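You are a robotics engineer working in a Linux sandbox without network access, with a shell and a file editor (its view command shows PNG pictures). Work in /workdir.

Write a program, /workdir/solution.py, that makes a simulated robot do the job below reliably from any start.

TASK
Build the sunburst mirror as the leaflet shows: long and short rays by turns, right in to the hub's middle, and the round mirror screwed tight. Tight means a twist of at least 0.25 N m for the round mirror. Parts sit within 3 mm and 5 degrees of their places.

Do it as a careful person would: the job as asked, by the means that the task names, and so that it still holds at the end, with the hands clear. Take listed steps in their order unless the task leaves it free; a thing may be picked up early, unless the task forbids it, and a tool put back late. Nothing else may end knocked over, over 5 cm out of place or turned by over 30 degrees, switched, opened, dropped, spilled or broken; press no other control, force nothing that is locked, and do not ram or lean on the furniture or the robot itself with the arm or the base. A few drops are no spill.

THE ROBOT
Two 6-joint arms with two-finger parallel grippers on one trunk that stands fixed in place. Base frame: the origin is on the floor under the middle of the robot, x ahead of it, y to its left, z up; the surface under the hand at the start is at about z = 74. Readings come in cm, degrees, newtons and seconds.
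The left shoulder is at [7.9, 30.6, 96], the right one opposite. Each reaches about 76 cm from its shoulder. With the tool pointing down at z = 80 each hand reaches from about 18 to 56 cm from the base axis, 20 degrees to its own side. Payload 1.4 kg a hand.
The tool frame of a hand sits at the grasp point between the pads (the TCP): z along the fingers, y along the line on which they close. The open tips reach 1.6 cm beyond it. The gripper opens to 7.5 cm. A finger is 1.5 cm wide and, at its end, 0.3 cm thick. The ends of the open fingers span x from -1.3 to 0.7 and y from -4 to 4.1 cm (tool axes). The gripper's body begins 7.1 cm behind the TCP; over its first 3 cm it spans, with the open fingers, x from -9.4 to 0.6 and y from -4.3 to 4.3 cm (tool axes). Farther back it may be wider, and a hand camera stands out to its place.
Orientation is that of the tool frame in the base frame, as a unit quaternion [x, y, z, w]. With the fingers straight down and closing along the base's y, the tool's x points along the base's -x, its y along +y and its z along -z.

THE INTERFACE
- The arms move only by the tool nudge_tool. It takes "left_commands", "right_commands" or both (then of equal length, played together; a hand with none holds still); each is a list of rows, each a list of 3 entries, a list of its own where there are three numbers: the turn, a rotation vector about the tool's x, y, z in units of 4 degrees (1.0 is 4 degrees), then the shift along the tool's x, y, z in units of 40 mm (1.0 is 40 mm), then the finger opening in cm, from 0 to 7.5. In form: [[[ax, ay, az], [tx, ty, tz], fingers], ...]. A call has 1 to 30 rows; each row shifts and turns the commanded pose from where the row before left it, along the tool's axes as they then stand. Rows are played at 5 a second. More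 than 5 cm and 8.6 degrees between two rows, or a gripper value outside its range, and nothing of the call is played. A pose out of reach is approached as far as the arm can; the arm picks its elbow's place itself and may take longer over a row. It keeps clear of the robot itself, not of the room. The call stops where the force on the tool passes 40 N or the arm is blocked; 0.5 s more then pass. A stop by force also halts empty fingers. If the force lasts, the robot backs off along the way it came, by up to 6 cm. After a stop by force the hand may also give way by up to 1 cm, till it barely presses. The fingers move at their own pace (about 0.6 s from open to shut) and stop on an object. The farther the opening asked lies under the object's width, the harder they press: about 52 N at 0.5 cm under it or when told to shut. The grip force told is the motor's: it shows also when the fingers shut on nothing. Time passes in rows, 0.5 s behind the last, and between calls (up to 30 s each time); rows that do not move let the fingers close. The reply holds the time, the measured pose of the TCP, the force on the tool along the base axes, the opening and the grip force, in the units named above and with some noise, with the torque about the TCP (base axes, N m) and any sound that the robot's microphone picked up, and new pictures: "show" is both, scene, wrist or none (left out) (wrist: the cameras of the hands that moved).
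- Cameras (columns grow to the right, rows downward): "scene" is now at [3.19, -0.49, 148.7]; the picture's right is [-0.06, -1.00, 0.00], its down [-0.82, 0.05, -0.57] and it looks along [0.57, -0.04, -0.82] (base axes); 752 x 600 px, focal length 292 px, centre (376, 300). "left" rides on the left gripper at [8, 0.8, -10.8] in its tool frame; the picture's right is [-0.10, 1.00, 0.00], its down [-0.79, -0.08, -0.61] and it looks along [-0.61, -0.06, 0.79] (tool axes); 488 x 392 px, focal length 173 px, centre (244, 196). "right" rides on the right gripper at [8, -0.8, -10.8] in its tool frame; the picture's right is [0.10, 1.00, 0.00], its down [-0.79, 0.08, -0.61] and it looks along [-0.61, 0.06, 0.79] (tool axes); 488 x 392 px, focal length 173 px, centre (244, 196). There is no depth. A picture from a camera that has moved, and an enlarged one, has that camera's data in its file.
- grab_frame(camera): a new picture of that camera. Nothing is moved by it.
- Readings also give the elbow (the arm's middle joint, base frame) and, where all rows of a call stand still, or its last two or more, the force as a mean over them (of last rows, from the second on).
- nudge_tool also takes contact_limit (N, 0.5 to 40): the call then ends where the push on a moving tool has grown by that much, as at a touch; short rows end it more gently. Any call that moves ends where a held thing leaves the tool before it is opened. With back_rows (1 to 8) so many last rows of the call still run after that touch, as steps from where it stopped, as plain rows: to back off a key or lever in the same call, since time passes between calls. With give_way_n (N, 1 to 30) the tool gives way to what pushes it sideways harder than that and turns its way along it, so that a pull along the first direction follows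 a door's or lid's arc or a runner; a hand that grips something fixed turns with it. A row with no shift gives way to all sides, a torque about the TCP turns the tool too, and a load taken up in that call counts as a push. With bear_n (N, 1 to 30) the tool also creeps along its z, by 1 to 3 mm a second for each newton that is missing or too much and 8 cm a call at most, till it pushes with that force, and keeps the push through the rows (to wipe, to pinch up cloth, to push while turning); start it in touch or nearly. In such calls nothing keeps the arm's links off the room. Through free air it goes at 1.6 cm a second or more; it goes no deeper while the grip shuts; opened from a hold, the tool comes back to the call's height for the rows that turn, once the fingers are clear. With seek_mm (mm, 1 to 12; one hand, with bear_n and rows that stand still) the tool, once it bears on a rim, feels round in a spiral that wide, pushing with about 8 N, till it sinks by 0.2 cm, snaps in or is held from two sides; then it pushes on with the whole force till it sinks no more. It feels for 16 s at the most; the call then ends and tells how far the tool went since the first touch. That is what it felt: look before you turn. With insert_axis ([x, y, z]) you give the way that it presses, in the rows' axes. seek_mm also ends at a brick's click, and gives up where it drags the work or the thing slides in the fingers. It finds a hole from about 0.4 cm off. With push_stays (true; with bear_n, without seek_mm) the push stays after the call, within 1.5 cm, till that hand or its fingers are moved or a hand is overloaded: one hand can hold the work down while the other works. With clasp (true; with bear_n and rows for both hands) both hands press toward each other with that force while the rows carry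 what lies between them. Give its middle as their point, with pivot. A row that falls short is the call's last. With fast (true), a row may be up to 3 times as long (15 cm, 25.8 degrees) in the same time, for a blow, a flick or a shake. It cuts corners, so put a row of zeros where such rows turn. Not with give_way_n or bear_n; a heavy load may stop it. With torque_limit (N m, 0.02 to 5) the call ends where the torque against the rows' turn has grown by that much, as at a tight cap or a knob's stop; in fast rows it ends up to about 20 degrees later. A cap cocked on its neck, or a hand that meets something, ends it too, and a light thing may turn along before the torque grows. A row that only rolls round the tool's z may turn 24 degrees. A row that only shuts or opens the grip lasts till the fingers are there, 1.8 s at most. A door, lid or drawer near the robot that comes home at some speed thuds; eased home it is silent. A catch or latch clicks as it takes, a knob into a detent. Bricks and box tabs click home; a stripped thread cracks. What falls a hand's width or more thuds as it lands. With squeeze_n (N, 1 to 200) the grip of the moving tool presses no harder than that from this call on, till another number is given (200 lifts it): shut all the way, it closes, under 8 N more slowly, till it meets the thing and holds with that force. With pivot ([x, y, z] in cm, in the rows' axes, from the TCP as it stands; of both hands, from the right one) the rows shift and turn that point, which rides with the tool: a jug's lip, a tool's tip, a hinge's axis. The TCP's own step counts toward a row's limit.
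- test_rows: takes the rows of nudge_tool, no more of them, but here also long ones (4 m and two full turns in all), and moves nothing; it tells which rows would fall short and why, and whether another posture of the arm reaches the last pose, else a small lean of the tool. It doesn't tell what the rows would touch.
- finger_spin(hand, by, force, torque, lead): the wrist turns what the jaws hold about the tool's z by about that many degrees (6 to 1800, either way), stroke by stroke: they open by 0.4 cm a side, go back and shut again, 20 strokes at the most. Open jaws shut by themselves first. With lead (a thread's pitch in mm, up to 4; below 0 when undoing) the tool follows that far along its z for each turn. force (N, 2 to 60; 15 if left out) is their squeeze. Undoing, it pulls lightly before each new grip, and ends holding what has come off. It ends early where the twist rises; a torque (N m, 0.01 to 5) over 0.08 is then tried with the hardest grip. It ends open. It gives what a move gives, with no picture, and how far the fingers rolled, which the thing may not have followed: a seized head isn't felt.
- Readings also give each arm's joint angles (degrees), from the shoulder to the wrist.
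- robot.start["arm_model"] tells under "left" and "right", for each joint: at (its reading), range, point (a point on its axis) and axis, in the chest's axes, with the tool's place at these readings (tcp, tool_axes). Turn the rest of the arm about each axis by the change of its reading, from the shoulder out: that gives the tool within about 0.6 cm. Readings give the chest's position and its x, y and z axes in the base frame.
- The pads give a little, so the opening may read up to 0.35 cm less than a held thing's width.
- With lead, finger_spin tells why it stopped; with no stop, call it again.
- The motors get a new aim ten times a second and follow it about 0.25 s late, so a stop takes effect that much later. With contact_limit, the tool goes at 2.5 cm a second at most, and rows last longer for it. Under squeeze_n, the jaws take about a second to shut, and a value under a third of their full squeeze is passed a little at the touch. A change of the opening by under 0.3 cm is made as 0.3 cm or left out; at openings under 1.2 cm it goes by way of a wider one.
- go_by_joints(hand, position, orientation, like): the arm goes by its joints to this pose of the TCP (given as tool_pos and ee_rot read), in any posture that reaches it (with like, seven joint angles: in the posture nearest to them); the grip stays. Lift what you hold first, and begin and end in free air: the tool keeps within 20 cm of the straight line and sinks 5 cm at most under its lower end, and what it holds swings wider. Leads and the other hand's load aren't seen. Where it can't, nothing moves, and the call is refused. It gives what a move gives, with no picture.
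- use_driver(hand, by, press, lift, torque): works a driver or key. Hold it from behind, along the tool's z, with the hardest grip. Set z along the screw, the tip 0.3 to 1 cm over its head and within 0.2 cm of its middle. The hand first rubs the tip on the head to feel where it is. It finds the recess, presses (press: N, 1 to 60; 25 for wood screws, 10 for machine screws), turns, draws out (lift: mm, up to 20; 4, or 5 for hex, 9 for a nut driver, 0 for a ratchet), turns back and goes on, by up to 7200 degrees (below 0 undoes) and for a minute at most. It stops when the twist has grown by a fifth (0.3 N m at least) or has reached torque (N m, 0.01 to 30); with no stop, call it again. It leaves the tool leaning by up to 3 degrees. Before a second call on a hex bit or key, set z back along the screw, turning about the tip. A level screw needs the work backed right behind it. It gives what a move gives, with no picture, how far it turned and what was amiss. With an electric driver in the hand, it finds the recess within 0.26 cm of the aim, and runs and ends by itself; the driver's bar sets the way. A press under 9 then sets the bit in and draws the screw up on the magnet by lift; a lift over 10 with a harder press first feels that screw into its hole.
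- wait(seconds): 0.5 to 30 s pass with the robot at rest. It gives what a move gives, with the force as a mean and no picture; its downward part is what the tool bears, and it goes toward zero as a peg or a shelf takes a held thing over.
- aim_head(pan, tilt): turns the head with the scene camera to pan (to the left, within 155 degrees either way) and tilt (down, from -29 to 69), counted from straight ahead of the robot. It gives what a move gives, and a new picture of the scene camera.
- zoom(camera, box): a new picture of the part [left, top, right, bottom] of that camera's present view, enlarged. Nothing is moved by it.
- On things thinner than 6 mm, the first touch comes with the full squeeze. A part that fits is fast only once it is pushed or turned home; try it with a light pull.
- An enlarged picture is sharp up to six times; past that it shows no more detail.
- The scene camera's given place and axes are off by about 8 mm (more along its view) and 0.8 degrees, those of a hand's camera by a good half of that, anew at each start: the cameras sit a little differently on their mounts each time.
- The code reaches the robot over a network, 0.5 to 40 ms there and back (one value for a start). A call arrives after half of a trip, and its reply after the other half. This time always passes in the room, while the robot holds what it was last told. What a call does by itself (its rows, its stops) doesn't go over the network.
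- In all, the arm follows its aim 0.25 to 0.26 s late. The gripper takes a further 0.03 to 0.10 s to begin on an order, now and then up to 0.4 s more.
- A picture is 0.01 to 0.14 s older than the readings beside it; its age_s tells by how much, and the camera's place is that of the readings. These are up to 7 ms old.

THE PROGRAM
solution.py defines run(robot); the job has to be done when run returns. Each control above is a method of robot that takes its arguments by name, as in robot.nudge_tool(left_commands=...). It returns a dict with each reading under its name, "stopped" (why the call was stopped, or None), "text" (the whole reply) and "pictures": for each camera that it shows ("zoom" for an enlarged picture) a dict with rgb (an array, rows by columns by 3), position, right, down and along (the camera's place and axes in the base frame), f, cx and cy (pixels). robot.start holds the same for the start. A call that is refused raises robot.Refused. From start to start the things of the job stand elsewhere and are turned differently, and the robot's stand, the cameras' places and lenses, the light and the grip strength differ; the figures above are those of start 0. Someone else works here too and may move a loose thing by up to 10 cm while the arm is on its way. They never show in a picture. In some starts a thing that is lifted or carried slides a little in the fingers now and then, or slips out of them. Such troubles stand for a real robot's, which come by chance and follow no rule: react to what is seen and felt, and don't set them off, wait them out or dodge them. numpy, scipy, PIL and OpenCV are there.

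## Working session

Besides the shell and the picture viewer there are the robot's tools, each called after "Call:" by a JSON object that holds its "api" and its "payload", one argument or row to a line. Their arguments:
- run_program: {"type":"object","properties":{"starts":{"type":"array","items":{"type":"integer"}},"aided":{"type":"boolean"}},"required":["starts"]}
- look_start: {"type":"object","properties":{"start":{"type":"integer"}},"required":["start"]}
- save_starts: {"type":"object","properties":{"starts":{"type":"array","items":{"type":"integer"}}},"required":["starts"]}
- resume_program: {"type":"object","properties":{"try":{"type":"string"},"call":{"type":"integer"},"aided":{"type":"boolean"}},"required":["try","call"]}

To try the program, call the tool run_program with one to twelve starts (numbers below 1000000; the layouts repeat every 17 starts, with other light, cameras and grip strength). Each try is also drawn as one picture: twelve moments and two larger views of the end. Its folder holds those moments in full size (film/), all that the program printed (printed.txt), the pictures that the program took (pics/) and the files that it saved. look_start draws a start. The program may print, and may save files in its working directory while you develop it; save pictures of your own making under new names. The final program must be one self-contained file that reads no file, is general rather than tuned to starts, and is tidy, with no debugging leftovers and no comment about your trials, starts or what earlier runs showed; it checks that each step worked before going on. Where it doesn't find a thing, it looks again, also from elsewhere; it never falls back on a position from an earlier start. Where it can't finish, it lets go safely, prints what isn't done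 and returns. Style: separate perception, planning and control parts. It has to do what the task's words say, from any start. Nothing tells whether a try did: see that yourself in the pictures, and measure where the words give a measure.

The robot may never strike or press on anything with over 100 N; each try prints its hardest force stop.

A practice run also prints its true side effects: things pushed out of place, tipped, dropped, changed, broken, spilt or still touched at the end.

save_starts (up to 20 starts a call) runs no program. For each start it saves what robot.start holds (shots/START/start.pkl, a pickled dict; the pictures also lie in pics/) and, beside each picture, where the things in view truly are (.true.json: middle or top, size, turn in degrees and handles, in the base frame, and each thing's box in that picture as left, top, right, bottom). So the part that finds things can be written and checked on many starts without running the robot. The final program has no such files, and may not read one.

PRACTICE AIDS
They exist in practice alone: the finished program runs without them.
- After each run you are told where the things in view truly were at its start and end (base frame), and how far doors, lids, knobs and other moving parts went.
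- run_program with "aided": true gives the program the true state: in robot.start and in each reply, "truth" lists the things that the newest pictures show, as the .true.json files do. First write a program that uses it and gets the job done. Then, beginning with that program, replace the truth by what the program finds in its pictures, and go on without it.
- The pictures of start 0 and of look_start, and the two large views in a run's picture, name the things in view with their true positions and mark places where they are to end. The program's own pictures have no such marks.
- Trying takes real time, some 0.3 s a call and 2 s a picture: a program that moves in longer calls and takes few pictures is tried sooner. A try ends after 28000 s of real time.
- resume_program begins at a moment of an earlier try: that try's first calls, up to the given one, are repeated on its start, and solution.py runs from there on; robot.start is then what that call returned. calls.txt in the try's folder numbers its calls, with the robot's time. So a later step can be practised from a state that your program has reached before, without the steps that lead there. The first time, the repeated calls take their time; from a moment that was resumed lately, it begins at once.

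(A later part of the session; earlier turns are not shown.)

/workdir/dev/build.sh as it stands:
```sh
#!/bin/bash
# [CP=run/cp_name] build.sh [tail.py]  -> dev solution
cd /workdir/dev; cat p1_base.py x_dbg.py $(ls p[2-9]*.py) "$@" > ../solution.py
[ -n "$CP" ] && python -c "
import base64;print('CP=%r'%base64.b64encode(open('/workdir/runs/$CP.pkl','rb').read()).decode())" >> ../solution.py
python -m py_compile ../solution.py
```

```bash
cd /workdir/dev; cat p4_ctl.py p5_job.py
```

```text
# ---------------------------------------------------------------------------
# Control: the arms and the cameras
# ---------------------------------------------------------------------------

FRICTION = {"drag": ([0.27, 0.8, 0.8, 0.5, 0.6, 0.6], [0.27, 1.5, 0.8, 0.5, 0.6, 0.6]),
            "stick": ([0.5, 1.3, 1.1, 0.65, 0.65, 0.7], [0.55, 2.25, 1.05, 0.5, 0.6, 0.7]),
            "gain": ([0.55, 0.75, 0.5, 0.38, 0.35, 0.33], [0.45, 0.45, 0.5, 0.42, 0.35, 0.33])}
STIFFNESS = np.radians([80.0, 80.0, 80.0, 10.0, 10.0, 10.0])
TAP_SCATTER = np.array([0.07, 0.16, 0.2, 0.09, 0.06, 0.05])
JOINT_SETS = [np.array([code >> j & 1 for j in range(6)], bool) for code in range(1, 64)]
SHOULDER = np.eye(6)[1]
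COARSE = np.array([0.12, 0.12, 0.12, 1.2, 1.2, 1.2])


class Blocked(Exception):
    """A move was stopped or can't be made."""


class Link:
    """Passes calls on to the robot and keeps the newest readings."""

    def __init__(self, robot):
        self.robot = robot
        self.reply = robot.start
        self.lenses = robot.start["pictures"]
        self.calls = 0  #dbg

    def call(self, name, **arguments):
        try:
            reply = getattr(self.robot, name)(**arguments)
        except self.robot.Refused as refusal:
            raise Blocked(str(refusal)) from refusal
        self.calls += 1  #dbg
        if "left_tool_pos" in reply:
            self.reply = reply
        return reply

    def box_round(self, camera, pose, points):
        """The part of the camera's view, at this pose, that shows the points."""
        whole = View(self.lenses[camera], pose)
        pixels = np.clip(whole.project(points), 0.0, whole.size)
        size = whole.size * np.clip((np.ptp(pixels, axis=0) / whole.size).max(), 1.0 / 6.0, 1.0)
        corner = np.clip((pixels.min(0) + pixels.max(0) - size) / 2, 0.0, whole.size - size)
        return np.r_[corner, corner + size].tolist()

    def picture(self, camera, box=None):
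        reply = self.call("zoom", camera=camera, box=box) if box else self.call("grab_frame", camera=camera)
        TRUTH[:] = reply.get("truth") or []  #dbg
        return reply["pictures"]["zoom" if box else camera]


def friction(name, joints):
    """A figure of each joint's friction, which changes from the folded to the stretched arm."""
    folded, stretched = np.array(FRICTION[name])
    return folded + (stretched - folded) * np.clip(to_polar(joints)[1] / 25.0 - 1.0, 0.0, 1.0)


def choose_taps(error, slope):
    """The joint steps that best take away the error, allowing for how each joint scatters."""
    best, steps = error @ error, np.zeros(6)
    for chosen in JOINT_SETS:
        part = slope[:, chosen]
        effect = (part ** 2).sum(0)
        move = -np.linalg.solve(part.T @ part + np.diag(0.03 * effect), part.T @ error)
        left = error + part @ move
        cost = left @ left + 0.4 * effect @ (TAP_SCATTER[chosen] ** 2 + (0.15 * move) ** 2)
        if cost < best:
            best, steps = cost, np.zeros(6)
            steps[chosen] = move
    return steps


class Arm:
    """One arm. Its joints stick, so moves lead them and short taps settle them.

    joints and aim are in the terms of the readings; poses are true ones.
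    """

    def __init__(self, link, side, calibration):
        self.link, self.side, self.calibration = link, side, calibration
        self.opening = 7.5
        self.resume()

    def resume(self):
        """Takes up control where the robot has set the aim by itself."""
        self.joints = read_joints(self.side, self.link.reply)
        self.aim = self.joints.copy()
        self.bias = np.zeros(6)

    @property
    def pose(self):
        return self.calibration.tool(self.side, self.joints)

    @property
    def width(self):
        return self.link.reply[self.side + "_width"]

    @property
    def torque(self):
        """The torque on the hand about the upright."""
        return self.link.reply[self.side + "_wrist_torque"][2]

    def solve(self, pose):
        return self.calibration.joints(self.side, pose)

    def reaches(self, pose, room=0.0):
        return joint_room(self.solve(pose)) >= room

    def rows_to(self, aims):
        """Rows for nudge_tool that lead through these aims, each with the aim that it ends at."""
        rows, last, ahead = [], self.aim, list(aims)
        while ahead:
            step = twist(inverse(tool_pose(self.side, last)) @ tool_pose(self.side, ahead[0]))
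            if norm(step[:3]) > 4.9 or norm(step[3:]) > 8.4:
                ahead.insert(0, (last + ahead[0]) / 2)
                continue
            last = ahead.pop(0)
            rows.append(([(step[3:] / 4.0).tolist(), (step[:3] / 4.0).tolist(), float(self.opening)], last))
        return rows

    def play(self, aims, **options):
        rows = self.rows_to(aims)
        for first in range(0, len(rows), 30):
            part = rows[first:first + 30]
            reply = self.link.call("nudge_tool", **{self.side + "_commands": [row for row, _ in part]}, **options)
            self.joints, self.aim = read_joints(self.side, reply), part[-1][1]
            if reply["stopped"]:
                note("STOP", self.side, reply["stopped"], reply[self.side + "_force"])  #dbg
                self.resume()
                raise Blocked(reply["stopped"])

    def lead_for(self, joints, press):
        """How far the aim must lead the joints for the tool to press down with so many newtons."""
        if not press:
            return 0.0
        rise = slopes(lambda q: place_of(self.calibration.tool(self.side, q)), joints)[1][2]
        return -press * np.degrees(rise / 100.0) / STIFFNESS

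    def follow(self, path, press=0.0):
        """Goes through these joints, leading each joint by its friction."""
        start = mark = self.joints
        way, aims = np.zeros(6), []
        for joints in path:
            moved = np.abs(joints - mark) > 0.1
            way, mark = np.where(moved, np.sign(joints - mark), way), np.where(moved, joints, mark)
            aims.append(joints + self.bias + way * friction("drag", joints) + self.lead_for(joints, press))
        self.play(aims + aims[-1:])
        LOG.append(dict(tag="follow", side=self.side, q0=start, goal=path[-1], q=self.joints, way=way, bias=self.bias.copy()))  #dbg
        if not press and np.abs(path[-1] - start).max() > 6.0 and np.abs(path[-1] - self.joints).max() < 1.5:
            self.bias += 0.15 * (path[-1] - self.joints) * (np.abs(path[-1] - start) > 1.0)

    def swing(self, joints, pace=3.3):
        self.follow(swing_path(self.side, self.joints, joints, pace))

    def glide(self, pose, pace=1.5, pivot=(0.0, 0.0, 0.0)):
        offsets = self.calibration.offsets(self.side)
        path = straight_path(self.side, self.joints + offsets, self.solve(pose) + offsets, pace, pivot)
        self.follow([joints - offsets for joints in path])

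    def arc(self, point):
        """How a point of the tool moves for each degree of the shoulder alone."""
        return carry(self.calibration.tool(self.side, self.joints + SHOULDER), point) - carry(self.pose, point)

    def dip(self, depth, point):
        """Lowers a point of the tool by the shoulder alone: the stuck joints keep it on its arc."""
        goal = self.joints + SHOULDER * depth / -self.arc(point)[2]
        for _ in range(3):
            start = self.joints
            self.follow([start + share * (goal - start) * SHOULDER for share in (0.35, 0.6, 0.8, 1.0)])
            if (goal - self.joints) @ SHOULDER < 0.25 or (self.joints - start) @ SHOULDER < 0.1:
                break

    def settle(self, pose, local, tolerance=COARSE, taps=8):
        """Taps the joints till the frame that rides on the tool at local has the pose."""
        goal = inverse(pose)
        extra, joint = np.zeros((2, 6)), np.arange(6)

        def miss(joints):
            return twist(goal @ self.calibration.tool(self.side, joints) @ local) / tolerance

        for _ in range(taps):
            error, slope = slopes(miss, self.joints)
            steps = np.clip(choose_taps(error, slope), -0.7, 0.7)
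            if np.abs(error).max() < 1.0 or not steps.any():
                break
            way, start = np.sign(steps), self.joints
            stick, gain = friction("stick", start), friction("gain", start)
            lead = way * (stick + extra[(way > 0) * 1, joint]) + steps / gain
            self.play([start + self.bias + lead, start + self.bias + steps])
            short = way * (steps - (self.joints - start))
            LOG.append(dict(tag="tap", side=self.side, q0=start, steps=steps, q=self.joints, lead=lead, bias=self.bias.copy(), n=_))  #dbg
            extra[(way > 0) * 1, joint] += np.clip(0.6 * short / gain, -0.4, 0.5)
        LOG.append(dict(tag="settle", n=_, err=miss(self.joints) * tolerance, tol=tolerance))  #dbg

    def grip(self, opening, **options):
        """Eases the joints, then opens or shuts the fingers."""
        self.play([self.joints + self.bias])
        self.opening = opening
        self.play([self.aim], **options)

    def look(self, points=None, box=None):
        """A new picture of the hand's camera, enlarged round the points, with the hand masked."""
        if points is not None:
            box = self.link.box_round(self.side, self.calibration.camera(self.side, self.joints), points)
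        picture = self.link.picture(self.side, box)
        self.joints = read_joints(self.side, self.link.reply)
        view = View(picture, self.calibration.camera(self.side, self.joints))
        view.mask = hand_mask(view, self.pose, self.width)
        keep_view(self, view, picture)  #dbg
        return view


# ---------------------------------------------------------------------------
# Control: moves that all steps share
# ---------------------------------------------------------------------------

SQUARE_GRIP = 1.2
GRIP_WIDTHS = {"long": (0.8, 1.9), "short": (0.8, 1.9), "plate": (0.6, 1.6), "mirror": (5.2, 6.2)}


class Lost(Exception):
    """A part isn't where it was expected."""


class Hands:
    """Both arms, one at work at a time, and the part that is held, with its pose in the tool's frame."""

    def __init__(self, robot):
        self.link = Link(robot)
        CTX['link'] = self.link  #dbg
        self.calibration = Calibration({
            side: inverse(tool_pose(side, read_joints(side, robot.start))) @ camera_pose(robot.start["pictures"][side])
            for side in SIDES})
        self.arms = {side: Arm(self.link, side, self.calibration) for side in SIDES}
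        self.bench = Bench()
        self.planner = Planner(self.calibration, self.bench)
        self.active, self.load = None, None

    @staticmethod
    def rest(side):
        return arm_joints(side, shift(14.0, 57.0 * SIDES[side], 100.0) @ turn(z=75.0 * SIDES[side]) @ DOWN)

    def park(self, arm):
        if np.abs(arm.joints - self.rest(arm.side)).max() > 5.0:
            self.go(arm, self.rest(arm.side))

    def take_arm(self, side):
        for other in self.arms.values():
            if other.side != side:
                self.park(other)
        self.active = self.arms[side]
        return self.active

    def clear(self):
        """Lays down or lets go what is held, and takes both hands out of the way."""
        arm = self.active
        if self.load and arm.width > GRIP_WIDTHS[self.load.kind][0]:
            arm.glide(shift(z=2.5) @ arm.pose, 1.0)
            self.lay_down(arm)
        elif arm and arm.opening == 0.0:
            self.release(arm)
        for arm in self.arms.values():
            self.park(arm)

    def body(self, arm):
        """Points on the hand and on what it holds."""
        held = [carry(self.load.pose, self.load.model.hull)] if self.load else []
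        return np.concatenate([hand_points(max(arm.opening, arm.width))] + held)

    def go(self, arm, joints):
        path = self.planner.route(arm.side, arm.joints, joints, self.body(arm))
        if path is None:
            raise Blocked("no free way")
        arm.follow(path)

    def travel(self, arm, pose):
        joints = arm.solve(pose)
        if joint_room(joints) < -8.0:
            raise Blocked("out of reach")
        self.go(arm, joints)

    def face(self, arm, target, roll, distances=(18.0, 22.0, 27.0)):
        """Brings the hand's camera over the target, with about this roll of the wrist."""
        roll = float(np.clip(roll, -100.0, 100.0))
        for distance, share in itertools.product(distances, (1.0, 0.6, 0.0)):
            pose = self.planner.viewpoint(arm.side, target, self.body(arm), roll * share, distance)
            if pose is not None:
                return self.travel(arm, pose)
        raise Blocked("no place to look from")

    def hover(self, arm, part, grasp):
        """Goes over the part and finds it with the hand's camera; gives the grasp as it suits then."""
        for _ in range(3):
            arm.opening, above = grasp.opening, grasp.pose(part) @ shift(z=-4.0)
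            self.travel(arm, above)
            fit = (locate_ray if part.kind in RAYS else locate_disc)(arm.look(outline_points(part, 1.8)), part)
            note(part.kind, place_of(part.pose), grasp.style, grasp.sway, grasp.yaw, grasp.opening, grasp.cost, twist(inverse(part.pose) @ fit.pose), fit.support, fit.count)  #dbg
            part.exact = fit.support > 0.55 and fit.count >= 25
            if not part.exact:
                raise Lost(f"a {NAMES[part.kind]} isn't where it was seen")
            part.pose = fit.pose
            grasp = self.planner.grasp_again(part, grasp)
            if grasp is None:
                raise Blocked(f"a {NAMES[part.kind]} can't be taken as planned")
            off = twist(inverse(above) @ grasp.pose(part) @ shift(z=-4.0))
            if norm(off[:3]) < 1.3 and norm(off[3:]) < 12.0:
                return grasp
        raise Lost(f"a {NAMES[part.kind]} doesn't stay where it is seen")

    def pick(self, part, grasp):
        arm = self.take_arm(grasp.side)
        part.tried.append(grasp.style)
        grasp = self.hover(arm, part, grasp)
        arm.opening, pose = grasp.opening, grasp.pose(part)
        arm.glide(pose @ shift(z=-2.5), 1.0)
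        arm.glide(pose, 1.0)
        arm.settle(pose @ shift(*PINCH), shift(*PINCH), COARSE * (1.0 if part.kind in RAYS else 0.7))
        arm.grip(0.0)
        note("  width", arm.width, twist(inverse(pose) @ arm.pose), grasp.sway, grasp.opening, grasp.cost)  #dbg
        held = inverse(grasp.hold)
        if part.kind in RAYS:
            slid = twist(grasp.hold @ inverse(arm.pose) @ part.pose)[:3] * [1, 0, 1]
            roll = wrap(roll_of(part.pose) - grasp.sway, 90.0) if arm.width > SQUARE_GRIP else 0.0
            held = held @ shift(*slid) @ turn(x=roll)
        least, most = GRIP_WIDTHS[part.kind]
        part.exact = False
        if not least < arm.width < most:
            raise Lost(f"the fingers missed a {NAMES[part.kind]}")
        self.bench.loose.remove(part)
        self.load = Part(part.kind, held)
        arm.glide(arm.pose @ shift(z=-2.5), 1.0)
        self.check_load(arm)
        return arm

    def check_load(self, arm):
        if arm.width < GRIP_WIDTHS[self.load.kind][0]:
            raise Lost(f"a {NAMES[self.load.kind]} slipped from the fingers")

    def release(self, arm, spare=1.3):
        """Opens the fingers by so much and draws the hand back along them."""
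        arm.grip(min(arm.width + spare, 7.4))
        self.load = None
        arm.glide(arm.pose @ shift(z=-3.0), 1.5)

    def lay_down(self, arm):
        """Lays the held part on free ground."""
        kind, place = self.load.kind, self.planner.resting_place(arm.side, self.load)
        if place is None:
            raise Blocked(f"no room to lay a {NAMES[kind]} down")
        tool, pose = place
        note("  lay", kind, twist(pose), tilt_of(tool))  #dbg
        self.travel(arm, shift(z=2.5) @ tool)
        self.check_load(arm)
        arm.glide(tool, 0.8)
        self.release(arm, 1.5)
        self.bench.loose.append(Part(kind, pose))

    def move_aside(self, parts):
        """Lays one of these parts where it is out of the way and easy to take."""
        choice = self.planner.easiest_grasp(parts)
        if choice is None:
            raise Blocked(f"a {NAMES[parts[0].kind]} lies where it can't be taken")
        self.lay_down(self.pick(*choice))
```

```bash
cd /workdir/dev; cat p5b_look.py p6_work.py
```

```text
# ---------------------------------------------------------------------------
# Control: looking over the table
# ---------------------------------------------------------------------------

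TILES = [np.array([[x, middle + y, MAP_LEVEL] for x in (16.0, 78.0) for y in (-21.0, 21.0)]) for middle in (42.0, 0.0, -42.0)]
CALIBRATION_VIEWS = ((165.0, 0.0, 0.0, 25.0), (175.0, 0.0, -100.0, 19.0), (180.0, 15.0, -55.0, 22.0), (180.0, 0.0, 0.0, 17.0),
                     (180.0, -15.0, 55.0, 22.0), (175.0, 0.0, 100.0, 19.0), (160.0, -12.0, 75.0, 20.0), (160.0, 12.0, -75.0, 20.0))


class Lookout:
    """Brings the bench and the calibration up to date."""

    def __init__(self, hands):
        self.hands, self.bench, self.calibration = hands, hands.bench, hands.calibration
        self.calibrated_at = {}

    def aim_head(self):
        picture = self.hands.link.call("aim_head", pan=0.0, tilt=58.0)["pictures"]["scene"]
        self.calibration.told["scene"] = camera_pose(picture)

    def view(self, points=None):
        """A new picture of the head's camera, enlarged round the points."""
        link, pose = self.hands.link, self.calibration.camera("scene")
        picture = link.picture("scene", None if points is None else link.box_round("scene", pose, points))
        keep_view(None, View(picture, pose), picture)  #dbg
        return View(picture, pose)

    def find_hub(self, survey, plates):
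        """A close view of the hub and the hub's pose in it; it may lie under the plate."""
        bench = self.bench
        last = bench.hub.pose if bench.hub else shift(z=TABLE)
        facing = turn(z=yaw_of(last))
        if plates and bench.filled and flat_distance(place_of(plates[0].pose), place_of(last)) < 14.0:
            view = self.view(carry(last, ring(SUN_RADIUS + 1.5, 1.0, 12)))
            fits = [locate_turned_hub(view, shift(*place_of(pose)[:2], TABLE) @ facing, bench.filled, shadows_of(plates))
                    for pose in (plates[0].pose, last)]
            fit = max(fits, key=lambda fit: fit.support)
            note("  hub under plate", twist(fit.pose), fit.support, fit.count)  #dbg
            if fit.support > 0.6:
                return view, fit.pose
        for place in survey.hub_places():
            view, guess = self.view(place + ring(SUN_RADIUS + 1.5, 1.0, 12)), shift(*place) @ facing
            fit = find_hub(view, guess, 1.5, bench.filled) or find_hub(view, guess, 1.5, {}, 0.45)
            if fit is not None:
                note("  hub", twist(fit.pose), fit.support, fit.count)  #dbg
                return view, fit.pose
        raise Lost("the hub isn't seen")

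    def survey(self):
        """Finds the hub, what sits right on it, the loose parts and the ground."""
        bench = self.bench
        survey = Survey([self.view()] + [self.view(tile) for tile in TILES])
        plates = survey.find_discs("plate", [], Relief(survey.floor, bench.built()[:1 + len(bench.filled)]).heights)
        view, hub = self.find_hub(survey, plates)
        plate = find_stacked(view, hub, "plate")
        mirror = find_stacked(view, hub, "mirror") if plate else []
        bench.hub = Part("hub", shift(*view.on_level(view.project(place_of(hub)), TABLE)) @ turn(z=yaw_of(hub)))
        kinds = {slot: survey.kind_at(hub @ slot_pose(slot)) for slot in range(SLOTS)}
        bench.filled = {slot: kind for slot, kind in kinds.items() if kind and sits_right(view, hub, slot, kind, plate)}
        earlier, complete = bench.loose, mirror or len(bench.filled) == SLOTS
        bench.stacked, bench.loose = (plate + mirror, []) if complete else ([], plate)
        survey.find_loose(bench)
        survey.map_floor(bench.parts())
        bench.table, bench.floor, bench.ground = survey.table, survey.floor, survey.ground(bench.parts())
        if not mirror:
            self.search(survey)
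        for part in bench.loose:
            part.recall(earlier)
        note("SURVEY", len(bench.filled), [p.kind for p in bench.stacked], {k: len(bench.loose_of(k)) for k in COUNTS}); audit(bench)  #dbg

    def search(self, survey):
        """Looks with the hands' cameras if no part of the kind that comes next has been seen."""
        bench, hands = self.bench, self.hands
        for side, (x, y) in itertools.product(SIDES, ((40.0, 12.0), (58.0, 30.0), (35.0, 50.0))):
            kind = bench.next_kind()
            if kind is None or bench.loose_of(kind):
                return
            arm = hands.take_arm(side)
            hands.face(arm, np.array([x, y * SIDES[side], TABLE]), 0.0, (30.0, 36.0))
            Survey([arm.look()], survey).find_loose(bench)

    def uncalibrated(self):
        """The arms that haven't looked at the hub near where it lies now."""
        place = place_of(self.bench.hub.pose)
        return [side for side in SIDES if side not in self.calibrated_at or flat_distance(self.calibrated_at[side], place) > 5.0]

    def sight_hub(self, guess):
        view = self.view(carry(guess, ring(HUB_RADIUS + 3.0, 1.0, 12)))
        return view, find_hub(view, guess, 2.0, self.bench.filled)

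    def calibrate(self, side):
        """Finds the errors of an arm and its camera by looking at the hub from several postures."""
        hands, calibration, bench = self.hands, self.calibration, self.bench
        first_view, first = self.sight_hub(bench.hub.pose)
        if first is None:
            raise Lost("the hub isn't seen")
        arm, known = hands.take_arm(side), len(calibration.sightings)
        calibration.begin_spell(on_table(first.pose))
        calibration.add("scene", None, first_view, first)
        calibration.solve()
        self.circle_hub(arm)
        hands.park(arm)
        last_view, last = self.sight_hub(calibration.hub())
        if last is None or norm(twist(inverse(first.pose) @ first_view.pose @ inverse(last_view.pose) @ last.pose)[:2]) > 0.4:
            calibration.drop_spell()
            calibration.solve()
            raise Lost("the hub was moved")
        if len(calibration.sightings) < known + 4:
            raise Lost("the hub isn't seen from the hand")
        note("offsets", side, calibration.offsets(side), calibration.values[calibration.BASES[side]], calibration.values[calibration.MOUNTS[side]], calibration.values[calibration.MOUNTS["scene"]], "hub", twist(calibration.hub()), "rms", calibration.misfits(calibration.values).std())  #dbg
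        bench.hub.pose = calibration.hub()
        self.calibrated_at[side] = place_of(bench.hub.pose)

    def circle_hub(self, arm):
        hands, calibration, views, radius = self.hands, self.calibration, [], 4.0
        size = View(hands.link.lenses[arm.side], np.eye(4)).size
        arm.opening = 7.5
        for steepest, tilt, roll, distance in CALIBRATION_VIEWS:
            pose = hands.planner.viewpoint(arm.side, place_of(calibration.hub()), hands.body(arm), roll, distance, tilt, steepest)
            if pose is None:
                continue
            hands.travel(arm, pose)
            views.append(arm.look(box=(np.tile(size, 2) * [0.25, 0.025, 0.75, 0.525]).tolist()))
            fit = find_hub(views[-1], calibration.hub(), radius, self.bench.filled)
            note("  cal", arm.side, tilt_of(pose), fit and (twist(inverse(calibration.hub()) @ fit.pose), round(fit.support, 2), fit.count))  #dbg
            if fit is not None:
                calibration.add(arm.side, arm.joints, views[-1], fit)
                calibration.solve()
                radius = 2.0
        tips = find_fingertips(views, views[0].pose @ inverse(calibration.mount(arm.side)), arm.width) if len(views) > 3 else None
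        note("  tips", tips is not None)  #dbg
        if tips is not None:
            calibration.tips[arm.side] = tips, arm.width
            calibration.solve()


# ---------------------------------------------------------------------------
# Control: the steps of the job
# ---------------------------------------------------------------------------

SLOT_DEPTH = TOOTH_TOP - SLOT_FLOOR
ENTRY = SLOT_DEPTH - 0.1
SNUG, TIGHT = 0.2, 0.55


class Step:
    def __init__(self, hands):
        self.hands, self.bench, self.planner = hands, hands.bench, hands.planner


class HubStep(Step):
    """Draws the hub by its stud to where the rays have room."""

    def run(self):
        hub, plan = self.bench.hub, self.planner.drag()
        if plan is None:
            raise Blocked("the hub's stud is out of reach")
        side, first, last = plan
        arm = self.hands.take_arm(side)
        arm.opening = 3.0
        self.hands.travel(arm, shift(z=3.5) @ first)
        fit = locate_hub(arm.look(outline_points(hub, 1.5)), hub.pose, self.bench.filled)
        error = place_of(fit.pose) - place_of(hub.pose)
        note("drag", side, tilt_of(first), error, fit.support, fit.count)  #dbg
        if fit.support < 0.55 or norm(error) > 1.8:
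            raise Lost("the hub isn't where it was seen")
        first, last = shift(*error) @ first, shift(z=error[2]) @ last
        arm.glide(first, 1.0)
        arm.settle(first @ shift(*STUD_GRIP), shift(*STUD_GRIP))
        arm.grip(0.0)
        if not 0.35 < arm.width < 1.1:
            raise Lost("the fingers missed the hub's stud")
        lead = np.zeros(3)
        for _ in range(4):
            arm.glide(shift(*lead) @ last, 1.0, STUD_GRIP)
            short = (carry(last, STUD_GRIP) - carry(arm.pose, STUD_GRIP)) * [1, 1, 0]
            note("  short", arm.width, short)  #dbg
            if not 0.3 < norm(short) < 3.0:
                break
            lead += short
        self.hands.release(arm, 2.2)
        hub.pose = shift(*self.planner.spot) @ turn(z=yaw_of(hub.pose))


class RayStep(Step):
    """Puts the rays of one kind into their slots."""

    def run(self, kind):
        for _ in range(2 * SLOTS):
            rays = self.bench.loose_of(kind)
            if not rays:
                return
            choice = self.planner.next_ray(kind)
            if choice is None:
                self.hands.move_aside(rays)
                continue
            ray, grasp, slot = choice
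            note("SLOT", slot, kind, bearing(carry(self.bench.hub.pose @ slot_pose(slot), [1, 0, 0]) - place_of(self.bench.hub.pose)))  #dbg
            arm = self.hands.pick(ray, grasp)
            if arm.width > SQUARE_GRIP:
                self.hands.lay_down(arm)
                continue
            self.planner.tried.append((grasp.style, slot))
            self.insert(arm, slot)
            self.check(arm, slot)

    def sight(self, arm, seat, slot, held, blind):
        """Finds the held ray and the hub in one picture, and gives the hub's pose."""
        load = self.hands.load
        self.hands.check_load(arm)
        near = carry(seat @ turn(z=slot * SLOT_STEP), ring(7.5 if blind else 6.0, 1.0, 8) + [1.5, 0.0, 0.0])
        view = arm.look(np.concatenate([near, outline_points(Part(load.kind, arm.pose @ held), 0.8)]))
        ray = locate_held_ray(view, load.kind, arm.pose, held)
        hub = (follow_hub if blind else locate_hub)(view, seat, self.bench.filled, shadow_of(load.model, ray.pose))
        note("   held", twist(inverse(held) @ inverse(arm.pose) @ ray.pose), ray.support, ray.count, "hub", twist(inverse(seat) @ hub.pose), hub.support, hub.count)  #dbg
        if hub.support < 0.5 or hub.count < 15 or ray.support < 0.5:
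            raise Lost("the hub or the held ray isn't seen")
        load.pose = inverse(arm.pose) @ ray.pose
        return hub.pose

    def insert(self, arm, slot):
        """Lines the ray up over its slot, lowers it short of the middle, then pushes it in."""
        load, hub = self.hands.load, self.bench.hub
        held, seat, blind = load.pose, hub.pose, load.pose[0, 0] > 0

        def goal(gap, rise):
            return seat @ slot_pose(slot) @ shift(gap, 0.0, rise) @ inverse(load.pose)

        if blind:
            self.hands.face(arm, place_of(seat), arm.solve(goal(0.0, 0.0))[5])
        else:
            self.hands.travel(arm, goal(0.45, SLOT_DEPTH + 1.5))
        seat = self.sight(arm, seat, slot, held, False)
        held, hub.pose = load.pose, on_table(seat)
        if blind:
            self.hands.travel(arm, goal(0.45, SLOT_DEPTH + 1.5))
        for _ in range(12):
            place, end = seat @ slot_pose(slot), carry(load.pose, [1.2, 0.0, 0.0])
            off = twist(inverse(place) @ arm.pose @ load.pose)
            if off[2] < SLOT_DEPTH - 0.35:
                break
            if not arm.reaches(goal(0.5, ENTRY), -1.0) or abs(load.pose[2, 1] * load.pose[2, 2]) > 0.2:
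                raise Blocked("a ray has slid too far in the fingers")
            slant = arm.arc(end) @ place[:3, :3]
            slant /= slant[2]
            entry = off[:3] - slant * (off[2] - ENTRY)
            note("     off", off, entry)  #dbg
            if off[2] < ENTRY + 0.6 and abs(entry[1] + 1.3 * sind(off[5])) < 0.08 and abs(off[5]) < 1.5 and 0.25 < entry[0] < 0.8:
                arm.dip(off[2] - 0.15, end)
            else:
                pose = shift(*place[:3, :3] @ slant * 0.3) @ goal(0.5, ENTRY)
                if off[2] > ENTRY + 0.9:
                    arm.glide(shift(z=0.1) @ pose, 0.8)
                arm.settle(pose @ load.pose @ shift(1.2), load.pose @ shift(1.2), [0.15, 0.04, 0.12, 1.2, 1.0, 0.7])
            seat = self.sight(arm, seat, slot, held, blind)
        else:
            raise Blocked("a ray won't go into its slot")
        for beyond in (0.3, 0.45):
            note("     in", off)  #dbg
            arm.glide(goal(-beyond, 0.1), 0.3)
            off = twist(inverse(seat @ slot_pose(slot)) @ arm.pose @ load.pose)
            if off[0] < 0.22:
                break
        note("     end", off)  #dbg
        self.bench.filled[slot] = load.kind
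        self.hands.release(arm, 1.1)

    def check(self, arm, slot):
        """Looks whether the ray sits in its slot."""
        hub, kind = self.bench.hub, self.bench.filled[slot]
        self.hands.face(arm, place_of(hub.pose @ slot_pose(slot)), arm.joints[5])
        view = arm.look(np.concatenate([outline_points(hub, 0.5), outline_points(Part(kind, hub.pose @ slot_pose(slot)), 1.0)]))
        seat = locate_hub(view, hub.pose, self.bench.filled)
        note("   check", twist(inverse(hub.pose) @ seat.pose), seat.support); report()  #dbg
        if seat.support < 0.55 or not sits_right(view, seat.pose, slot, kind):
            raise Lost("a ray doesn't sit right in its slot")
        hub.pose = on_table(seat.pose)


class DiscStep(Step):
    """What the plate and the mirror share: both go over the stud."""

    def take(self, kind):
        part = self.bench.loose_of(kind)[0]
        grasps = self.planner.disc_grasps(part, self.bench.hub.pose @ shift(z=STUD_TOP))
        if not grasps:
            raise Blocked(f"the {NAMES[kind]} lies where it can't be taken")
        return self.hands.pick(part, grasps[0])

    def sight(self, arm, seat, held, blind):
        """Finds the held part and the hub in one picture, and gives the hub's pose."""
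        load = self.hands.load
        self.hands.check_load(arm)
        view = arm.look(np.concatenate([carry(seat, ring(11.0, 1.8, 12)), outline_points(Part(load.kind, arm.pose @ held), 0.8)]))
        disc = locate_held_disc(view, load.model, arm.pose, held)
        covers = [Part(load.kind, disc.pose)] + [Part("plate", seat @ shift(z=PLATE_SEAT))] * len(self.bench.stacked)
        hub = (follow_hub if blind else locate_hub)(view, seat, self.bench.filled, shadows_of(covers))
        note("   held", twist(inverse(held) @ inverse(arm.pose) @ disc.pose), disc.support, disc.count, "hub", twist(inverse(seat) @ hub.pose), hub.support, hub.count)  #dbg
        if hub.support < 0.5 or hub.count < 15 or disc.support < 0.5:
            raise Lost(f"the hub or the held {NAMES[load.kind]} isn't seen")
        load.pose = inverse(arm.pose) @ disc.pose
        return hub.pose

    def goal(self, seat, yaw, height):
        """The tool's pose that has the held part at this height over the hub."""
        return seat @ shift(z=height) @ turn(z=yaw - yaw_of(seat)) @ inverse(self.hands.load.pose)

    def thread(self, arm, yaw):
        """Lines the held part up over the stud and lowers it till the stud is in its hole."""
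        load, seat = self.hands.load, self.bench.hub.pose
        self.hands.travel(arm, self.goal(seat, yaw, STUD_TOP + 1.5))
        seat = self.sight(arm, seat, load.pose, False)
        held = load.pose
        for _ in range(12):
            end = place_of(load.pose)
            off = carry(inverse(seat) @ arm.pose, end) - [0.0, 0.0, STUD_TOP]
            slant = arm.arc(end) @ seat[:3, :3]
            slant /= slant[2]
            entry = off - slant * (off[2] + 0.1)
            note("     off", off, entry, tilt_of(inverse(seat) @ arm.pose @ load.pose))  #dbg
            if off[2] < -0.25:
                return seat
            if not arm.reaches(self.goal(seat, yaw, STUD_TOP), -1.0):
                raise Blocked(f"the {NAMES[load.kind]} has slid too far in the fingers")
            if off[2] < 0.5 and norm(entry[:2]) < 0.1:
                arm.dip(off[2] + 0.5, end)
            else:
                pose = shift(*seat[:3, :3] @ slant * 0.35) @ self.goal(seat, yaw, STUD_TOP - 0.1)
                if off[2] > 0.9:
                    arm.glide(shift(z=0.1) @ pose, 0.8)
                arm.settle(pose @ load.pose, load.pose, [0.05, 0.05, 0.12, 1.0, 1.0, 3.0])
            seat = self.sight(arm, seat, held, True)
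        raise Blocked(f"the {NAMES[load.kind]} won't go over the stud")


class PlateStep(DiscStep):
    """Lays the plate over the stud onto the rays."""

    def run(self):
        arm = self.take("plate")
        top = shift(*carry(self.bench.hub.pose, [0.0, 0.0, STUD_TOP]))
        yaw = self.planner.best_yaw(arm.side, top, inverse(self.hands.load.pose), hand_points(arm.width))[1]
        seat = self.thread(arm, yaw)
        arm.glide(self.goal(seat, yaw, PLATE_SEAT + 0.05), 0.3)
        self.bench.stacked = [Part("plate", on_table(seat) @ shift(z=PLATE_SEAT))]
        self.hands.release(arm, 1.5)


class MirrorStep(DiscStep):
    """Sets the mirror on the stud and screws it down, pressing so that the hub stays put."""

    def run(self):
        arm = self.take("mirror") if self.bench.lacking("mirror") else self.hands.take_arm("left")
        if self.hands.load:
            self.set_on(arm)
        hold, first, last = self.plan_stroke(arm, [mirror_hold(lean) for lean in MIRROR_LEANS])
        if arm.opening < 7.0 or flat_distance(place_of(arm.pose), place_of(self.bench.hub.pose)) > 3.0:
            arm.opening = 7.4
            self.hands.travel(arm, shift(z=3.0) @ self.axis(first) @ hold)
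            self.sight_stack(arm)
            arm.glide(self.axis(first) @ hold, 1.0)
        for _ in range(40):
            self.sight_stack(arm)
            self.clasp(arm, hold, first)
            yaw, torque = self.screw(arm, hold, first, last)
            arm.grip(7.4, squeeze_n=200.0)
            if torque > SNUG and self.sight_stack(arm) > MIRROR_SEAT + 0.25:
                self.unscrew(arm, hold, yaw, first)
            elif torque >= TIGHT or torque > TIGHT - 0.15 and yaw < first - 150.0:
                self.bench.tight = True
                return arm.glide(arm.pose @ shift(z=-3.0), 1.5)
            else:
                self.wind(arm, hold, yaw, first)
        raise Blocked("the mirror doesn't get tight")

    def plan_stroke(self, arm, holds):
        stroke = self.planner.stroke(arm.side, carry(self.bench.hub.pose, [0.0, 0.0, STUD_TOP]), holds)
        if stroke is None:
            raise Blocked("the hand can't turn over the hub")
        return stroke

    def axis(self, yaw):
        return self.bench.stacked[-1].pose @ turn(z=yaw)

    def set_on(self, arm):
        """Sets the held mirror on the stud, gives it a first turn and lets go."""
        _, first, last = self.plan_stroke(arm, [inverse(self.hands.load.pose)])
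        seat = self.thread(arm, first)
        hold, self.hands.load = inverse(self.hands.load.pose), None
        self.bench.stacked.append(Part("mirror", shift(*place_of(seat)[:2], (arm.pose @ inverse(hold))[2, 3])))
        self.wind(arm, hold, first, last, 4.0)
        arm.grip(7.4)
        self.wind(arm, hold, last, first)

    def sight_stack(self, arm):
        """Finds the mirror and the hub, and gives how high the mirror stands on the hub."""
        hub, (plate, mirror) = self.bench.hub, self.bench.stacked
        view = arm.look(carry(mirror.pose, ring(11.0, 0.0, 12)))
        disc = locate_disc(view, mirror)
        guess = shift(*place_of(disc.pose)[:2], TABLE) @ turn(z=yaw_of(hub.pose))
        covers = [Part("mirror", disc.pose), Part("plate", guess @ shift(z=PLATE_SEAT))]
        seat = locate_turned_hub(view, guess, self.bench.filled, shadows_of(covers))
        off = twist(inverse(seat.pose) @ disc.pose)
        note("   see", off[:5], disc.support, "hub", twist(seat.pose), seat.support)  #dbg
        if disc.support < 0.55 or seat.support < 0.55 or norm(off[:2]) > 0.45:
            raise Lost("the mirror isn't on the stud")
        mirror.pose, hub.pose = shift(*place_of(disc.pose)), on_table(seat.pose)
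        plate.pose = hub.pose @ shift(z=PLATE_SEAT)
        return off[2]

    def wind(self, arm, hold, start, end, press=0.0):
        """Turns the hand about the mirror's axis, pressing down with so many newtons."""
        shares = eased(math.ceil(abs(end - start) / 7.5) + 1)
        arm.follow([arm.solve(self.axis(start + share * (end - start)) @ hold) for share in shares], press)

    def clasp(self, arm, hold, yaw):
        arm.settle(self.axis(yaw), inverse(hold), [0.09, 0.09, 0.15, 1.5, 1.5, 3.0], 5)
        arm.grip(0.0, squeeze_n=40.0)
        if arm.width < GRIP_WIDTHS["mirror"][0]:
            raise Lost("the fingers missed the mirror")

    def screw(self, arm, hold, yaw, last):
        """Turns the clasped mirror on to the last yaw or till it is tight; gives the yaw and the torque reached."""
        torque, trace = 0.0, []
        while yaw > last + 1.0 and torque < TIGHT:
            step, press = (5.0, 16.0) if torque > SNUG else (16.0, 8.0)
            start, yaw = yaw, max(yaw - step, last)
            self.wind(arm, hold, start, yaw, press)
            torque = abs(arm.torque)
            trace.append(arm.torque)  #dbg
        note("  stroke", np.array(trace), self.hands.link.reply[arm.side + "_force"], twist(inverse(self.axis(yaw) @ hold) @ arm.pose))  #dbg
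        return yaw, torque

    def unscrew(self, arm, hold, yaw, first):
        """Frees a mirror that jams before it is down."""
        self.clasp(arm, hold, yaw)
        self.wind(arm, hold, yaw, first, 4.0)
        arm.grip(7.4, squeeze_n=200.0)
```

```bash
cd /workdir/dev; cat p7_main.py x_dbg.py env.py dbg.py v.py mont.py
```

```text
# ---------------------------------------------------------------------------
# The job
# ---------------------------------------------------------------------------

MOST_ROUNDS = 45


class Job:
    """Works in rounds: clear the hands, look over the table, then do the step that is due."""

    def __init__(self, robot):
        self.hands = Hands(robot)
        self.bench, self.planner = self.hands.bench, self.hands.planner
        self.lookout = Lookout(self.hands)

    def run(self):
        if self.bench.hub is None:  #dbg
            self.begin()  #dbg
        for _ in range(MOST_ROUNDS):
            try:
                self.hands.clear()
                checkpoint(self.hands.link.calls, self)  #dbg
                self.lookout.survey()
                if self.bench.tight and not self.bench.lacking("mirror"):
                    break
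                self.step()
            except (Lost, Blocked) as trouble:
                print(f"Looking again: {trouble}.")
                note("TROUBLE", trouble)  #dbg
        self.finish()

    def begin(self):
        for side, arm in self.hands.arms.items():
            arm.swing(self.hands.rest(side))
        self.lookout.aim_head()

    def step(self):
        hands, bench, kind = self.hands, self.bench, self.bench.next_kind()
        sides = self.lookout.uncalibrated() if not bench.filled else []
        if sides:
            for side in sides:
                self.lookout.calibrate(side)
            return
        if not bench.lacking("mirror"):
            return MirrorStep(hands).run()
        must_move = self.planner.choose_spot() and kind in RAYS
        in_the_way = [part for part in self.planner.in_the_way(self.planner.spot) if must_move or part.kind != kind]
        if in_the_way and kind in RAYS:
            hands.move_aside(in_the_way)
        elif must_move:
            HubStep(hands).run()
        elif not bench.loose_of(kind):
            raise Lost(f"a {NAMES[kind]} isn't seen")
        elif kind in RAYS:
            RayStep(hands).run(kind)
        else:
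            (PlateStep if kind == "plate" else MirrorStep)(hands).run()

    def finish(self):
        """Leaves the hands empty and clear, and tells what isn't done."""
        try:
            self.hands.clear()
        except (Lost, Blocked) as trouble:
            print(f"The hands couldn't be taken clear: {trouble}.")
        left = [f"{self.bench.lacking(kind)} x {NAMES[kind]}" for kind in COUNTS if self.bench.lacking(kind) > 0]
        if left:
            print("Not done, still to go on the hub:", ", ".join(left))
        elif not self.bench.tight:
            print("Not done: the round mirror isn't tight.")
        else:
            print("Done: the sunburst mirror is built and screwed tight.")
        note("END", left, self.bench.tight); report()  #dbg


def run(robot):
    try:  #dbg
        (restore(robot) or Job(robot)).run()  #dbg
    finally:  #dbg
        keep("log", LOG)  #dbg
import pickle, base64, zlib
np.set_printoptions(precision=2,suppress=True,linewidth=220)
LOG=[]; TRUTH=[]; NOTES=[]; VIEWS=[]; CTX={}
def note(*a):
    l=CTX.get('link'); NOTES.append((f"[{l.calls} {l.reply['time_s']:.0f}s v{len(VIEWS)-1}] " if l else '')+' '.join(f'{x:.2f}' if isinstance(x,float) else str(x) for x in a))
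    open('notes.txt','a').write(NOTES[-1]+'\n')
def keep(name,obj): pickle.dump(obj,open(name+'.pkl','wb'))
def keep_view(arm,view,picture):
    d=dict(f=view.f,cx=picture['cx'],cy=picture['cy'],pose=view.pose,truth=list(TRUTH),jpg=cv2.imencode('.png',view.rgb[...,::-1])[1])
    if arm is not None: d.update(side=arm.side,q=arm.joints,tool=arm.pose,w=arm.width)
    view.rec=d; keep(f'v{len(VIEWS):03d}',d); VIEWS.append(1)
def checkpoint(name,obj):
    l=CTX['link']; r,p=l.robot,l.reply; l.robot=l.reply=None; open(f'cp_{name}.pkl','wb').write(zlib.compress(pickle.dumps(obj))); l.robot,l.reply=r,p; note('checkpoint',name)
import sys, types
__name__='sol'; sys.modules['sol']=types.ModuleType('sol'); sys.modules['sol'].__getattr__=lambda n,g=globals(): g[n] if n in g else (_ for _ in ()).throw(AttributeError(n))
CP=None
def restore(robot):
    if CP is None: return None
    obj,n=pickle.loads(zlib.decompress(base64.b64decode(CP))),0
    link=obj.hands.link; link.robot=robot; link.reply=robot.start; CTX['link']=link; return obj
def report():
    h=[t for t in TRUTH if 'hub' in t['name']]
    if h:
        h=h[0]; R=[(flat_distance(t['centre'],h['centre'])-RAY_LENGTH[t['name'].split()[0]]/2-BOSS_RADIUS,t['centre'][2],t['tilt'],bearing(np.subtract(t['centre'],h['centre']))) for t in TRUTH if 'ray' in t['name'] and flat_distance(t['centre'],h['centre'])<12]
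        note('TRUE hub',h['centre'],h['yaw'],'gaps',' '.join(f'{b:.0f}:{a:.2f}'+(f'/{z}/{t}' if (z,t%90)!=(75.2,0) else '') for a,z,t,b in R))
def audit(bench):
    report()
import glob
CTX={}; LOG=[]; TRUTH=[]
def note(*a):
    if CTX.get('verbose'): print(*a)
for f in sorted(glob.glob('/workdir/dev/p[123]*.py'))+['/workdir/dev/dbg.py']: exec(open(f).read())
import pickle, glob
np.set_printoptions(precision=2,suppress=True,linewidth=200)
def picpose(p):
    T=np.eye(4); T[:3,:3]=Rotation.from_matrix(np.array([p['right'],p['down'],p['along']]).T).as_matrix(); T[:3,3]=p['position']; return T
def loadpk(n): return pickle.load(open(sorted(glob.glob('/workdir/runs/'+n+'.pkl'))[0],'rb'))
def loadv(n):
    p=loadpk(n); v=View(p,picpose(p)); v.pic=p; return v
def overlay(view,items,name=None,s=2,hidden=None):
    im=cv2.resize(view.rgb,None,fx=s,fy=s,interpolation=cv2.INTER_CUBIC); C=[(0,255,0),(255,0,255),(0,120,255),(255,0,0)]
    for k,(m,T) in enumerate(items):
        P=carry(T,m.edges(carry(inverse(T),view.eye))[:,:3])
        if hidden is not None: P=P[~hidden(P,view.eye)]
        for u in view.project(P):
            if abs(u).max()<3000: cv2.circle(im,tuple(np.round((u*s-.5)*16).astype(int).tolist()),16,C[k%4],-1,cv2.LINE_AA,4)
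    if name: cv2.imwrite(name,im[...,::-1])
    return im
def rv_(run,n):
    d=loadpk(f'{run}/v{n:03d}'); d['rgb']=cv2.imdecode(d['jpg'],1)[...,::-1].copy(); v=View(d,d['pose']); v.rec=d
    if 'tool' in d: v.mask=hand_mask(v,d['tool'],d['w'])
    return v
def show(ims,cols=3,name='/tmp/a.png',s=1.0):
    h=max(i.shape[0] for i in ims); w=max(i.shape[1] for i in ims); W=np.zeros((h*((len(ims)+cols-1)//cols),w*min(cols,len(ims)),3),np.uint8)
    for k,i in enumerate(ims): W[k//cols*h:k//cols*h+i.shape[0],k%cols*w:k%cols*w+i.shape[1]]=i
    if s!=1: W=cv2.resize(W,None,fx=s,fy=s,interpolation=cv2.INTER_AREA)
    cv2.imwrite(name,W[...,::-1])
import sys
exec(open('/workdir/dev/env.py').read())
show([rv_(sys.argv[1],int(n)).rgb for n in sys.argv[3:]],3 if len(sys.argv)<10 else 4,s=float(sys.argv[2]))
import sys
from PIL import Image
def mont(out,files,cols,scale=1.0):
    ims=[Image.open(f).convert('RGB') for f in files]
    ims=[i.resize((int(i.width*scale),int(i.height*scale)),Image.LANCZOS) if scale!=1 else i for i in ims]
    w=max(i.width for i in ims);h=max(i.height for i in ims)
    W=Image.new('RGB',(w*cols,h*((len(ims)+cols-1)//cols)))
    for k,i in enumerate(ims): W.paste(i,((k%cols)*w,(k//cols)*h))
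    W.save(out)
if __name__=='__main__':
    mont('/tmp/a.png',sys.argv[3:],int(sys.argv[1]),float(sys.argv[2]))
```

```bash
cd /workdir/dev; ./build.sh; wc -l ../solution.py
```

```text
2486 ../solution.py
```

Call:
{"api": "run_program", "payload": {
  "starts": [0,1,3],
  "aided": true
}}

```text
start 0: the program ran to its end; ended at 1253 s after 866 calls; force stops 0; side effects: none; picture: runs/031_start0/film.png
truly, at the start (base frame, cm): slotted hub middle [42.0, -12.9, 75.6], turned 119.0 degrees; long ray middle [28.3, 27.4, 76.0], turned 77.0 degrees; short ray middle [23.0, -28.4, 75.0], turned 88.0 degrees; long ray middle [32.6, 26.4, 76.0], turned 77.0 degrees; short ray middle [31.6, -31.4, 76.0], turned -90.0 degrees; long ray middle [36.8, 25.4, 76.0], turned 77.0 degrees; short ray middle [36.0, -31.4, 76.0], turned -90.0 degrees; long ray middle [41.0, 24.4, 76.0], turned 77.0 degrees; short ray middle [40.3, -31.4, 76.0], turned -90.0 degrees; long ray middle [45.3, 23.5, 76.0], turned 77.0 degrees; short ray middle [44.7, -31.4, 76.0], turned -90.0 degrees; long ray middle [49.5, 22.5, 76.0], turned 77.0 degrees; short ray middle [49.0, -31.4, 76.0], turned -90.0 degrees; long ray middle [53.7, 21.5, 76.0], turned 77.0 degrees; short ray middle [53.4, -31.4, 76.0], turned -90.0 degrees; pearl rimmed plate middle [28.7, -45.8, 75.5], turned 2.0 degrees
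truly, at the end (base frame, cm): slotted hub middle [37.9, -3.2, 75.7], turned 114.0 degrees; long ray middle [45.4, -9.5, 75.2], turned -39.0 degrees; short ray middle [41.1, -10.7, 75.2], turned -67.0 degrees; long ray middle [47.5, -1.2, 75.2], turned 13.0 degrees; short ray middle [45.8, -5.2, 75.2], turned -13.0 degrees; long ray middle [33.7, 5.9, 75.2], turned 115.0 degrees; short ray middle [38.1, 5.0, 75.2], turned 90.0 degrees; long ray middle [29.8, -9.1, 75.2], turned -144.0 degrees; short ray middle [34.0, -10.4, 75.2], turned -119.0 degrees; long ray middle [28.2, -0.7, 75.2], turned 167.0 degrees; short ray middle [31.4, 2.2, 75.2], turned 141.0 degrees; long ray middle [42.4, 5.6, 75.2], turned 63.0 degrees; short ray middle [29.7, -4.7, 75.2], turned -169.0 degrees; long ray middle [37.5, -13.1, 75.2], turned -92.0 degrees; short ray middle [44.4, 1.7, 75.2], turned 38.0 degrees; pearl rimmed plate middle [37.8, -3.2, 76.5], turned 79.0 degrees
Looking again: a ray won't go into its slot.
Looking again: the fingers missed the mirror.
Looking again: the fingers missed the mirror.
Looking again: the fingers missed the mirror.
Looking again: the fingers missed the mirror.
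Not done, still to go on the hub: 1 x short ray

start 1: the program ran to its end; ended at 2477 s after 1792 calls; force stops 1, the hardest at 41 N; side effects: none; picture: runs/031_start1/film.png
truly, at the start (base frame, cm): slotted hub middle [39.7, 8.7, 75.6], turned 61.0 degrees; long ray middle [26.8, 33.7, 76.0], turned 86.0 degrees; short ray middle [26.4, -21.3, 76.0], turned -92.0 degrees; long ray middle [31.2, 33.4, 76.0], turned 86.0 degrees; short ray middle [31.1, -16.5, 75.8], turned 96.0 degrees; long ray middle [35.5, 33.0, 76.0], turned 86.0 degrees; short ray middle [35.1, -21.6, 76.0], turned -92.0 degrees; long ray middle [39.9, 32.7, 76.0], turned 86.0 degrees; short ray middle [39.5, -21.7, 76.0], turned -92.0 degrees; long ray middle [44.2, 32.4, 76.0], turned 86.0 degrees; short ray middle [43.8, -21.9, 76.0], turned -92.0 degrees; long ray middle [48.5, 32.1, 76.0], turned 86.0 degrees; short ray middle [48.2, -22.0, 76.0], turned -92.0 degrees; long ray middle [53.7, 35.1, 75.9], turned -90.0 degrees; short ray middle [52.5, -22.2, 76.0], turned -92.0 degrees; pearl rimmed plate middle [36.4, -36.0, 75.5], turned -92.0 degrees
truly, at the end (base frame, cm): slotted hub middle [42.7, 1.0, 75.7], turned 57.0 degrees; long ray middle [33.4, 4.3, 75.2], turned 161.0 degrees; short ray middle [50.5, -1.7, 75.2], turned -18.0 degrees; long ray middle [34.2, -4.1, 75.2], turned -149.0 degrees; short ray middle [43.7, 9.2, 75.2], turned 85.0 degrees; long ray middle [49.7, -6.0, 75.2], turned -44.0 degrees; short ray middle [45.3, -6.8, 75.2], turned -72.0 degrees; long ray middle [39.5, 10.4, 75.2], turned 110.0 degrees; short ray middle [34.5, 0.2, 75.2], turned -174.0 degrees; long ray middle [48.0, 9.4, 75.2], turned 59.0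 degrees; short ray middle [38.2, -5.9, 75.2], turned -123.0 degrees; long ray middle [41.4, -8.8, 75.2], turned -98.0 degrees; short ray middle [49.7, 5.4, 75.2], turned 33.0 degrees; long ray middle [52.6, 2.1, 75.2], turned 7.0 degrees; short ray middle [36.9, 6.9, 75.2], turned 136.0 degrees; pearl rimmed plate middle [42.7, 1.1, 76.5], turned -37.0 degrees
Looking again: the hub was moved.
Looking again: a ray won't go into its slot.
Looking again: a ray won't go into its slot.
Looking again: a ray doesn't sit right in its slot.
Looking again: a ray doesn't sit right in its slot.
Looking again: a ray doesn't sit right in its slot.
Looking again: the fingers missed a short ray.
Looking again: stopped in row 16 (left hand): the held thing left the tool; the commanded pose is now the measured one.
Looking again: the fingers missed a short ray.
Looking again: stopped in row 2 (left hand): the force on the tool passed its limit at 41 N (the readings are from after the stop); the commanded pose is now the measured one.
Looking again: the fingers missed a short ray.
Looking again: a ray doesn't sit right in its slot.
Looking again: a ray won't go into its slot.
Looking again: a ray doesn't sit right in its slot.
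Looking again: the fingers missed a short ray.
Done: the sunburst mirror is built and screwed tight.

start 3: the program ran to its end; ended at 1352 s after 892 calls; force stops 0; side effects: none; picture: runs/031_start3/film.png
truly, at the start (base frame, cm): slotted hub middle [43.9, 10.4, 75.6], turned -73.0 degrees; long ray middle [28.2, 37.5, 76.0], turned 92.0 degrees; short ray middle [30.3, 3.8, 75.0], turned -84.0 degrees; long ray middle [32.6, 37.6, 76.0], turned 92.0 degrees; short ray middle [31.6, -16.4, 76.0], turned -90.0 degrees; long ray middle [36.9, 37.8, 76.0], turned 92.0 degrees; short ray middle [36.0, -16.4, 76.0], turned -90.0 degrees; long ray middle [41.2, 38.0, 76.0], turned 92.0 degrees; short ray middle [40.3, -16.4, 76.0], turned -90.0 degrees; long ray middle [45.6, 38.2, 76.0], turned 92.0 degrees; short ray middle [48.4, -6.3, 75.0], turned 110.0 degrees; long ray middle [49.9, 38.3, 76.0], turned 92.0 degrees; short ray middle [49.0, -16.4, 76.0], turned -90.0 degrees; long ray middle [54.3, 38.5, 76.0], turned 92.0 degrees; short ray middle [53.4, -16.4, 76.0], turned -90.0 degrees; pearl rimmed plate middle [32.7, -31.7, 75.5], turned -161.0 degrees
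truly, at the end (base frame, cm): slotted hub middle [36.2, 6.7, 75.7], turned -76.0 degrees; long ray middle [46.1, 7.1, 75.2], turned 3.0 degrees; short ray middle [37.8, 14.9, 75.2], turned 80.0 degrees; long ray middle [42.1, 14.8, 75.2], turned 55.0 degrees; short ray middle [31.3, 0.2, 75.2], turned -126.0 degrees; long ray middle [27.2, 10.7, 75.2], turned 157.0 degrees; short ray middle [28.1, 6.5, 75.2], turned -177.0 degrees; long ray middle [42.7, -0.7, 75.2], turned -48.0 degrees; short ray middle [43.5, 10.6, 75.2], turned 29.0 degrees; long ray middle [33.7, 16.4, 75.2], turned 105.0 degrees; short ray middle [43.7, 3.4, 75.2], turned -23.0 degrees; long ray middle [27.5, 2.1, 75.2], turned -151.0 degrees; short ray middle [30.9, 13.0, 75.2], turned 131.0 degrees; long ray middle [34.4, -3.0, 75.2], turned -100.0 degrees; short ray middle [38.3, -1.2, 75.2], turned -74.0 degrees; pearl rimmed plate middle [36.2, 6.7, 76.5], turned -137.0 degrees
Looking again: the fingers missed a short ray.
Looking again: a ray won't go into its slot.
Looking again: a short ray isn't where it was seen.
Looking again: a ray doesn't sit right in its slot.
Done: the sunburst mirror is built and screwed tight.
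```

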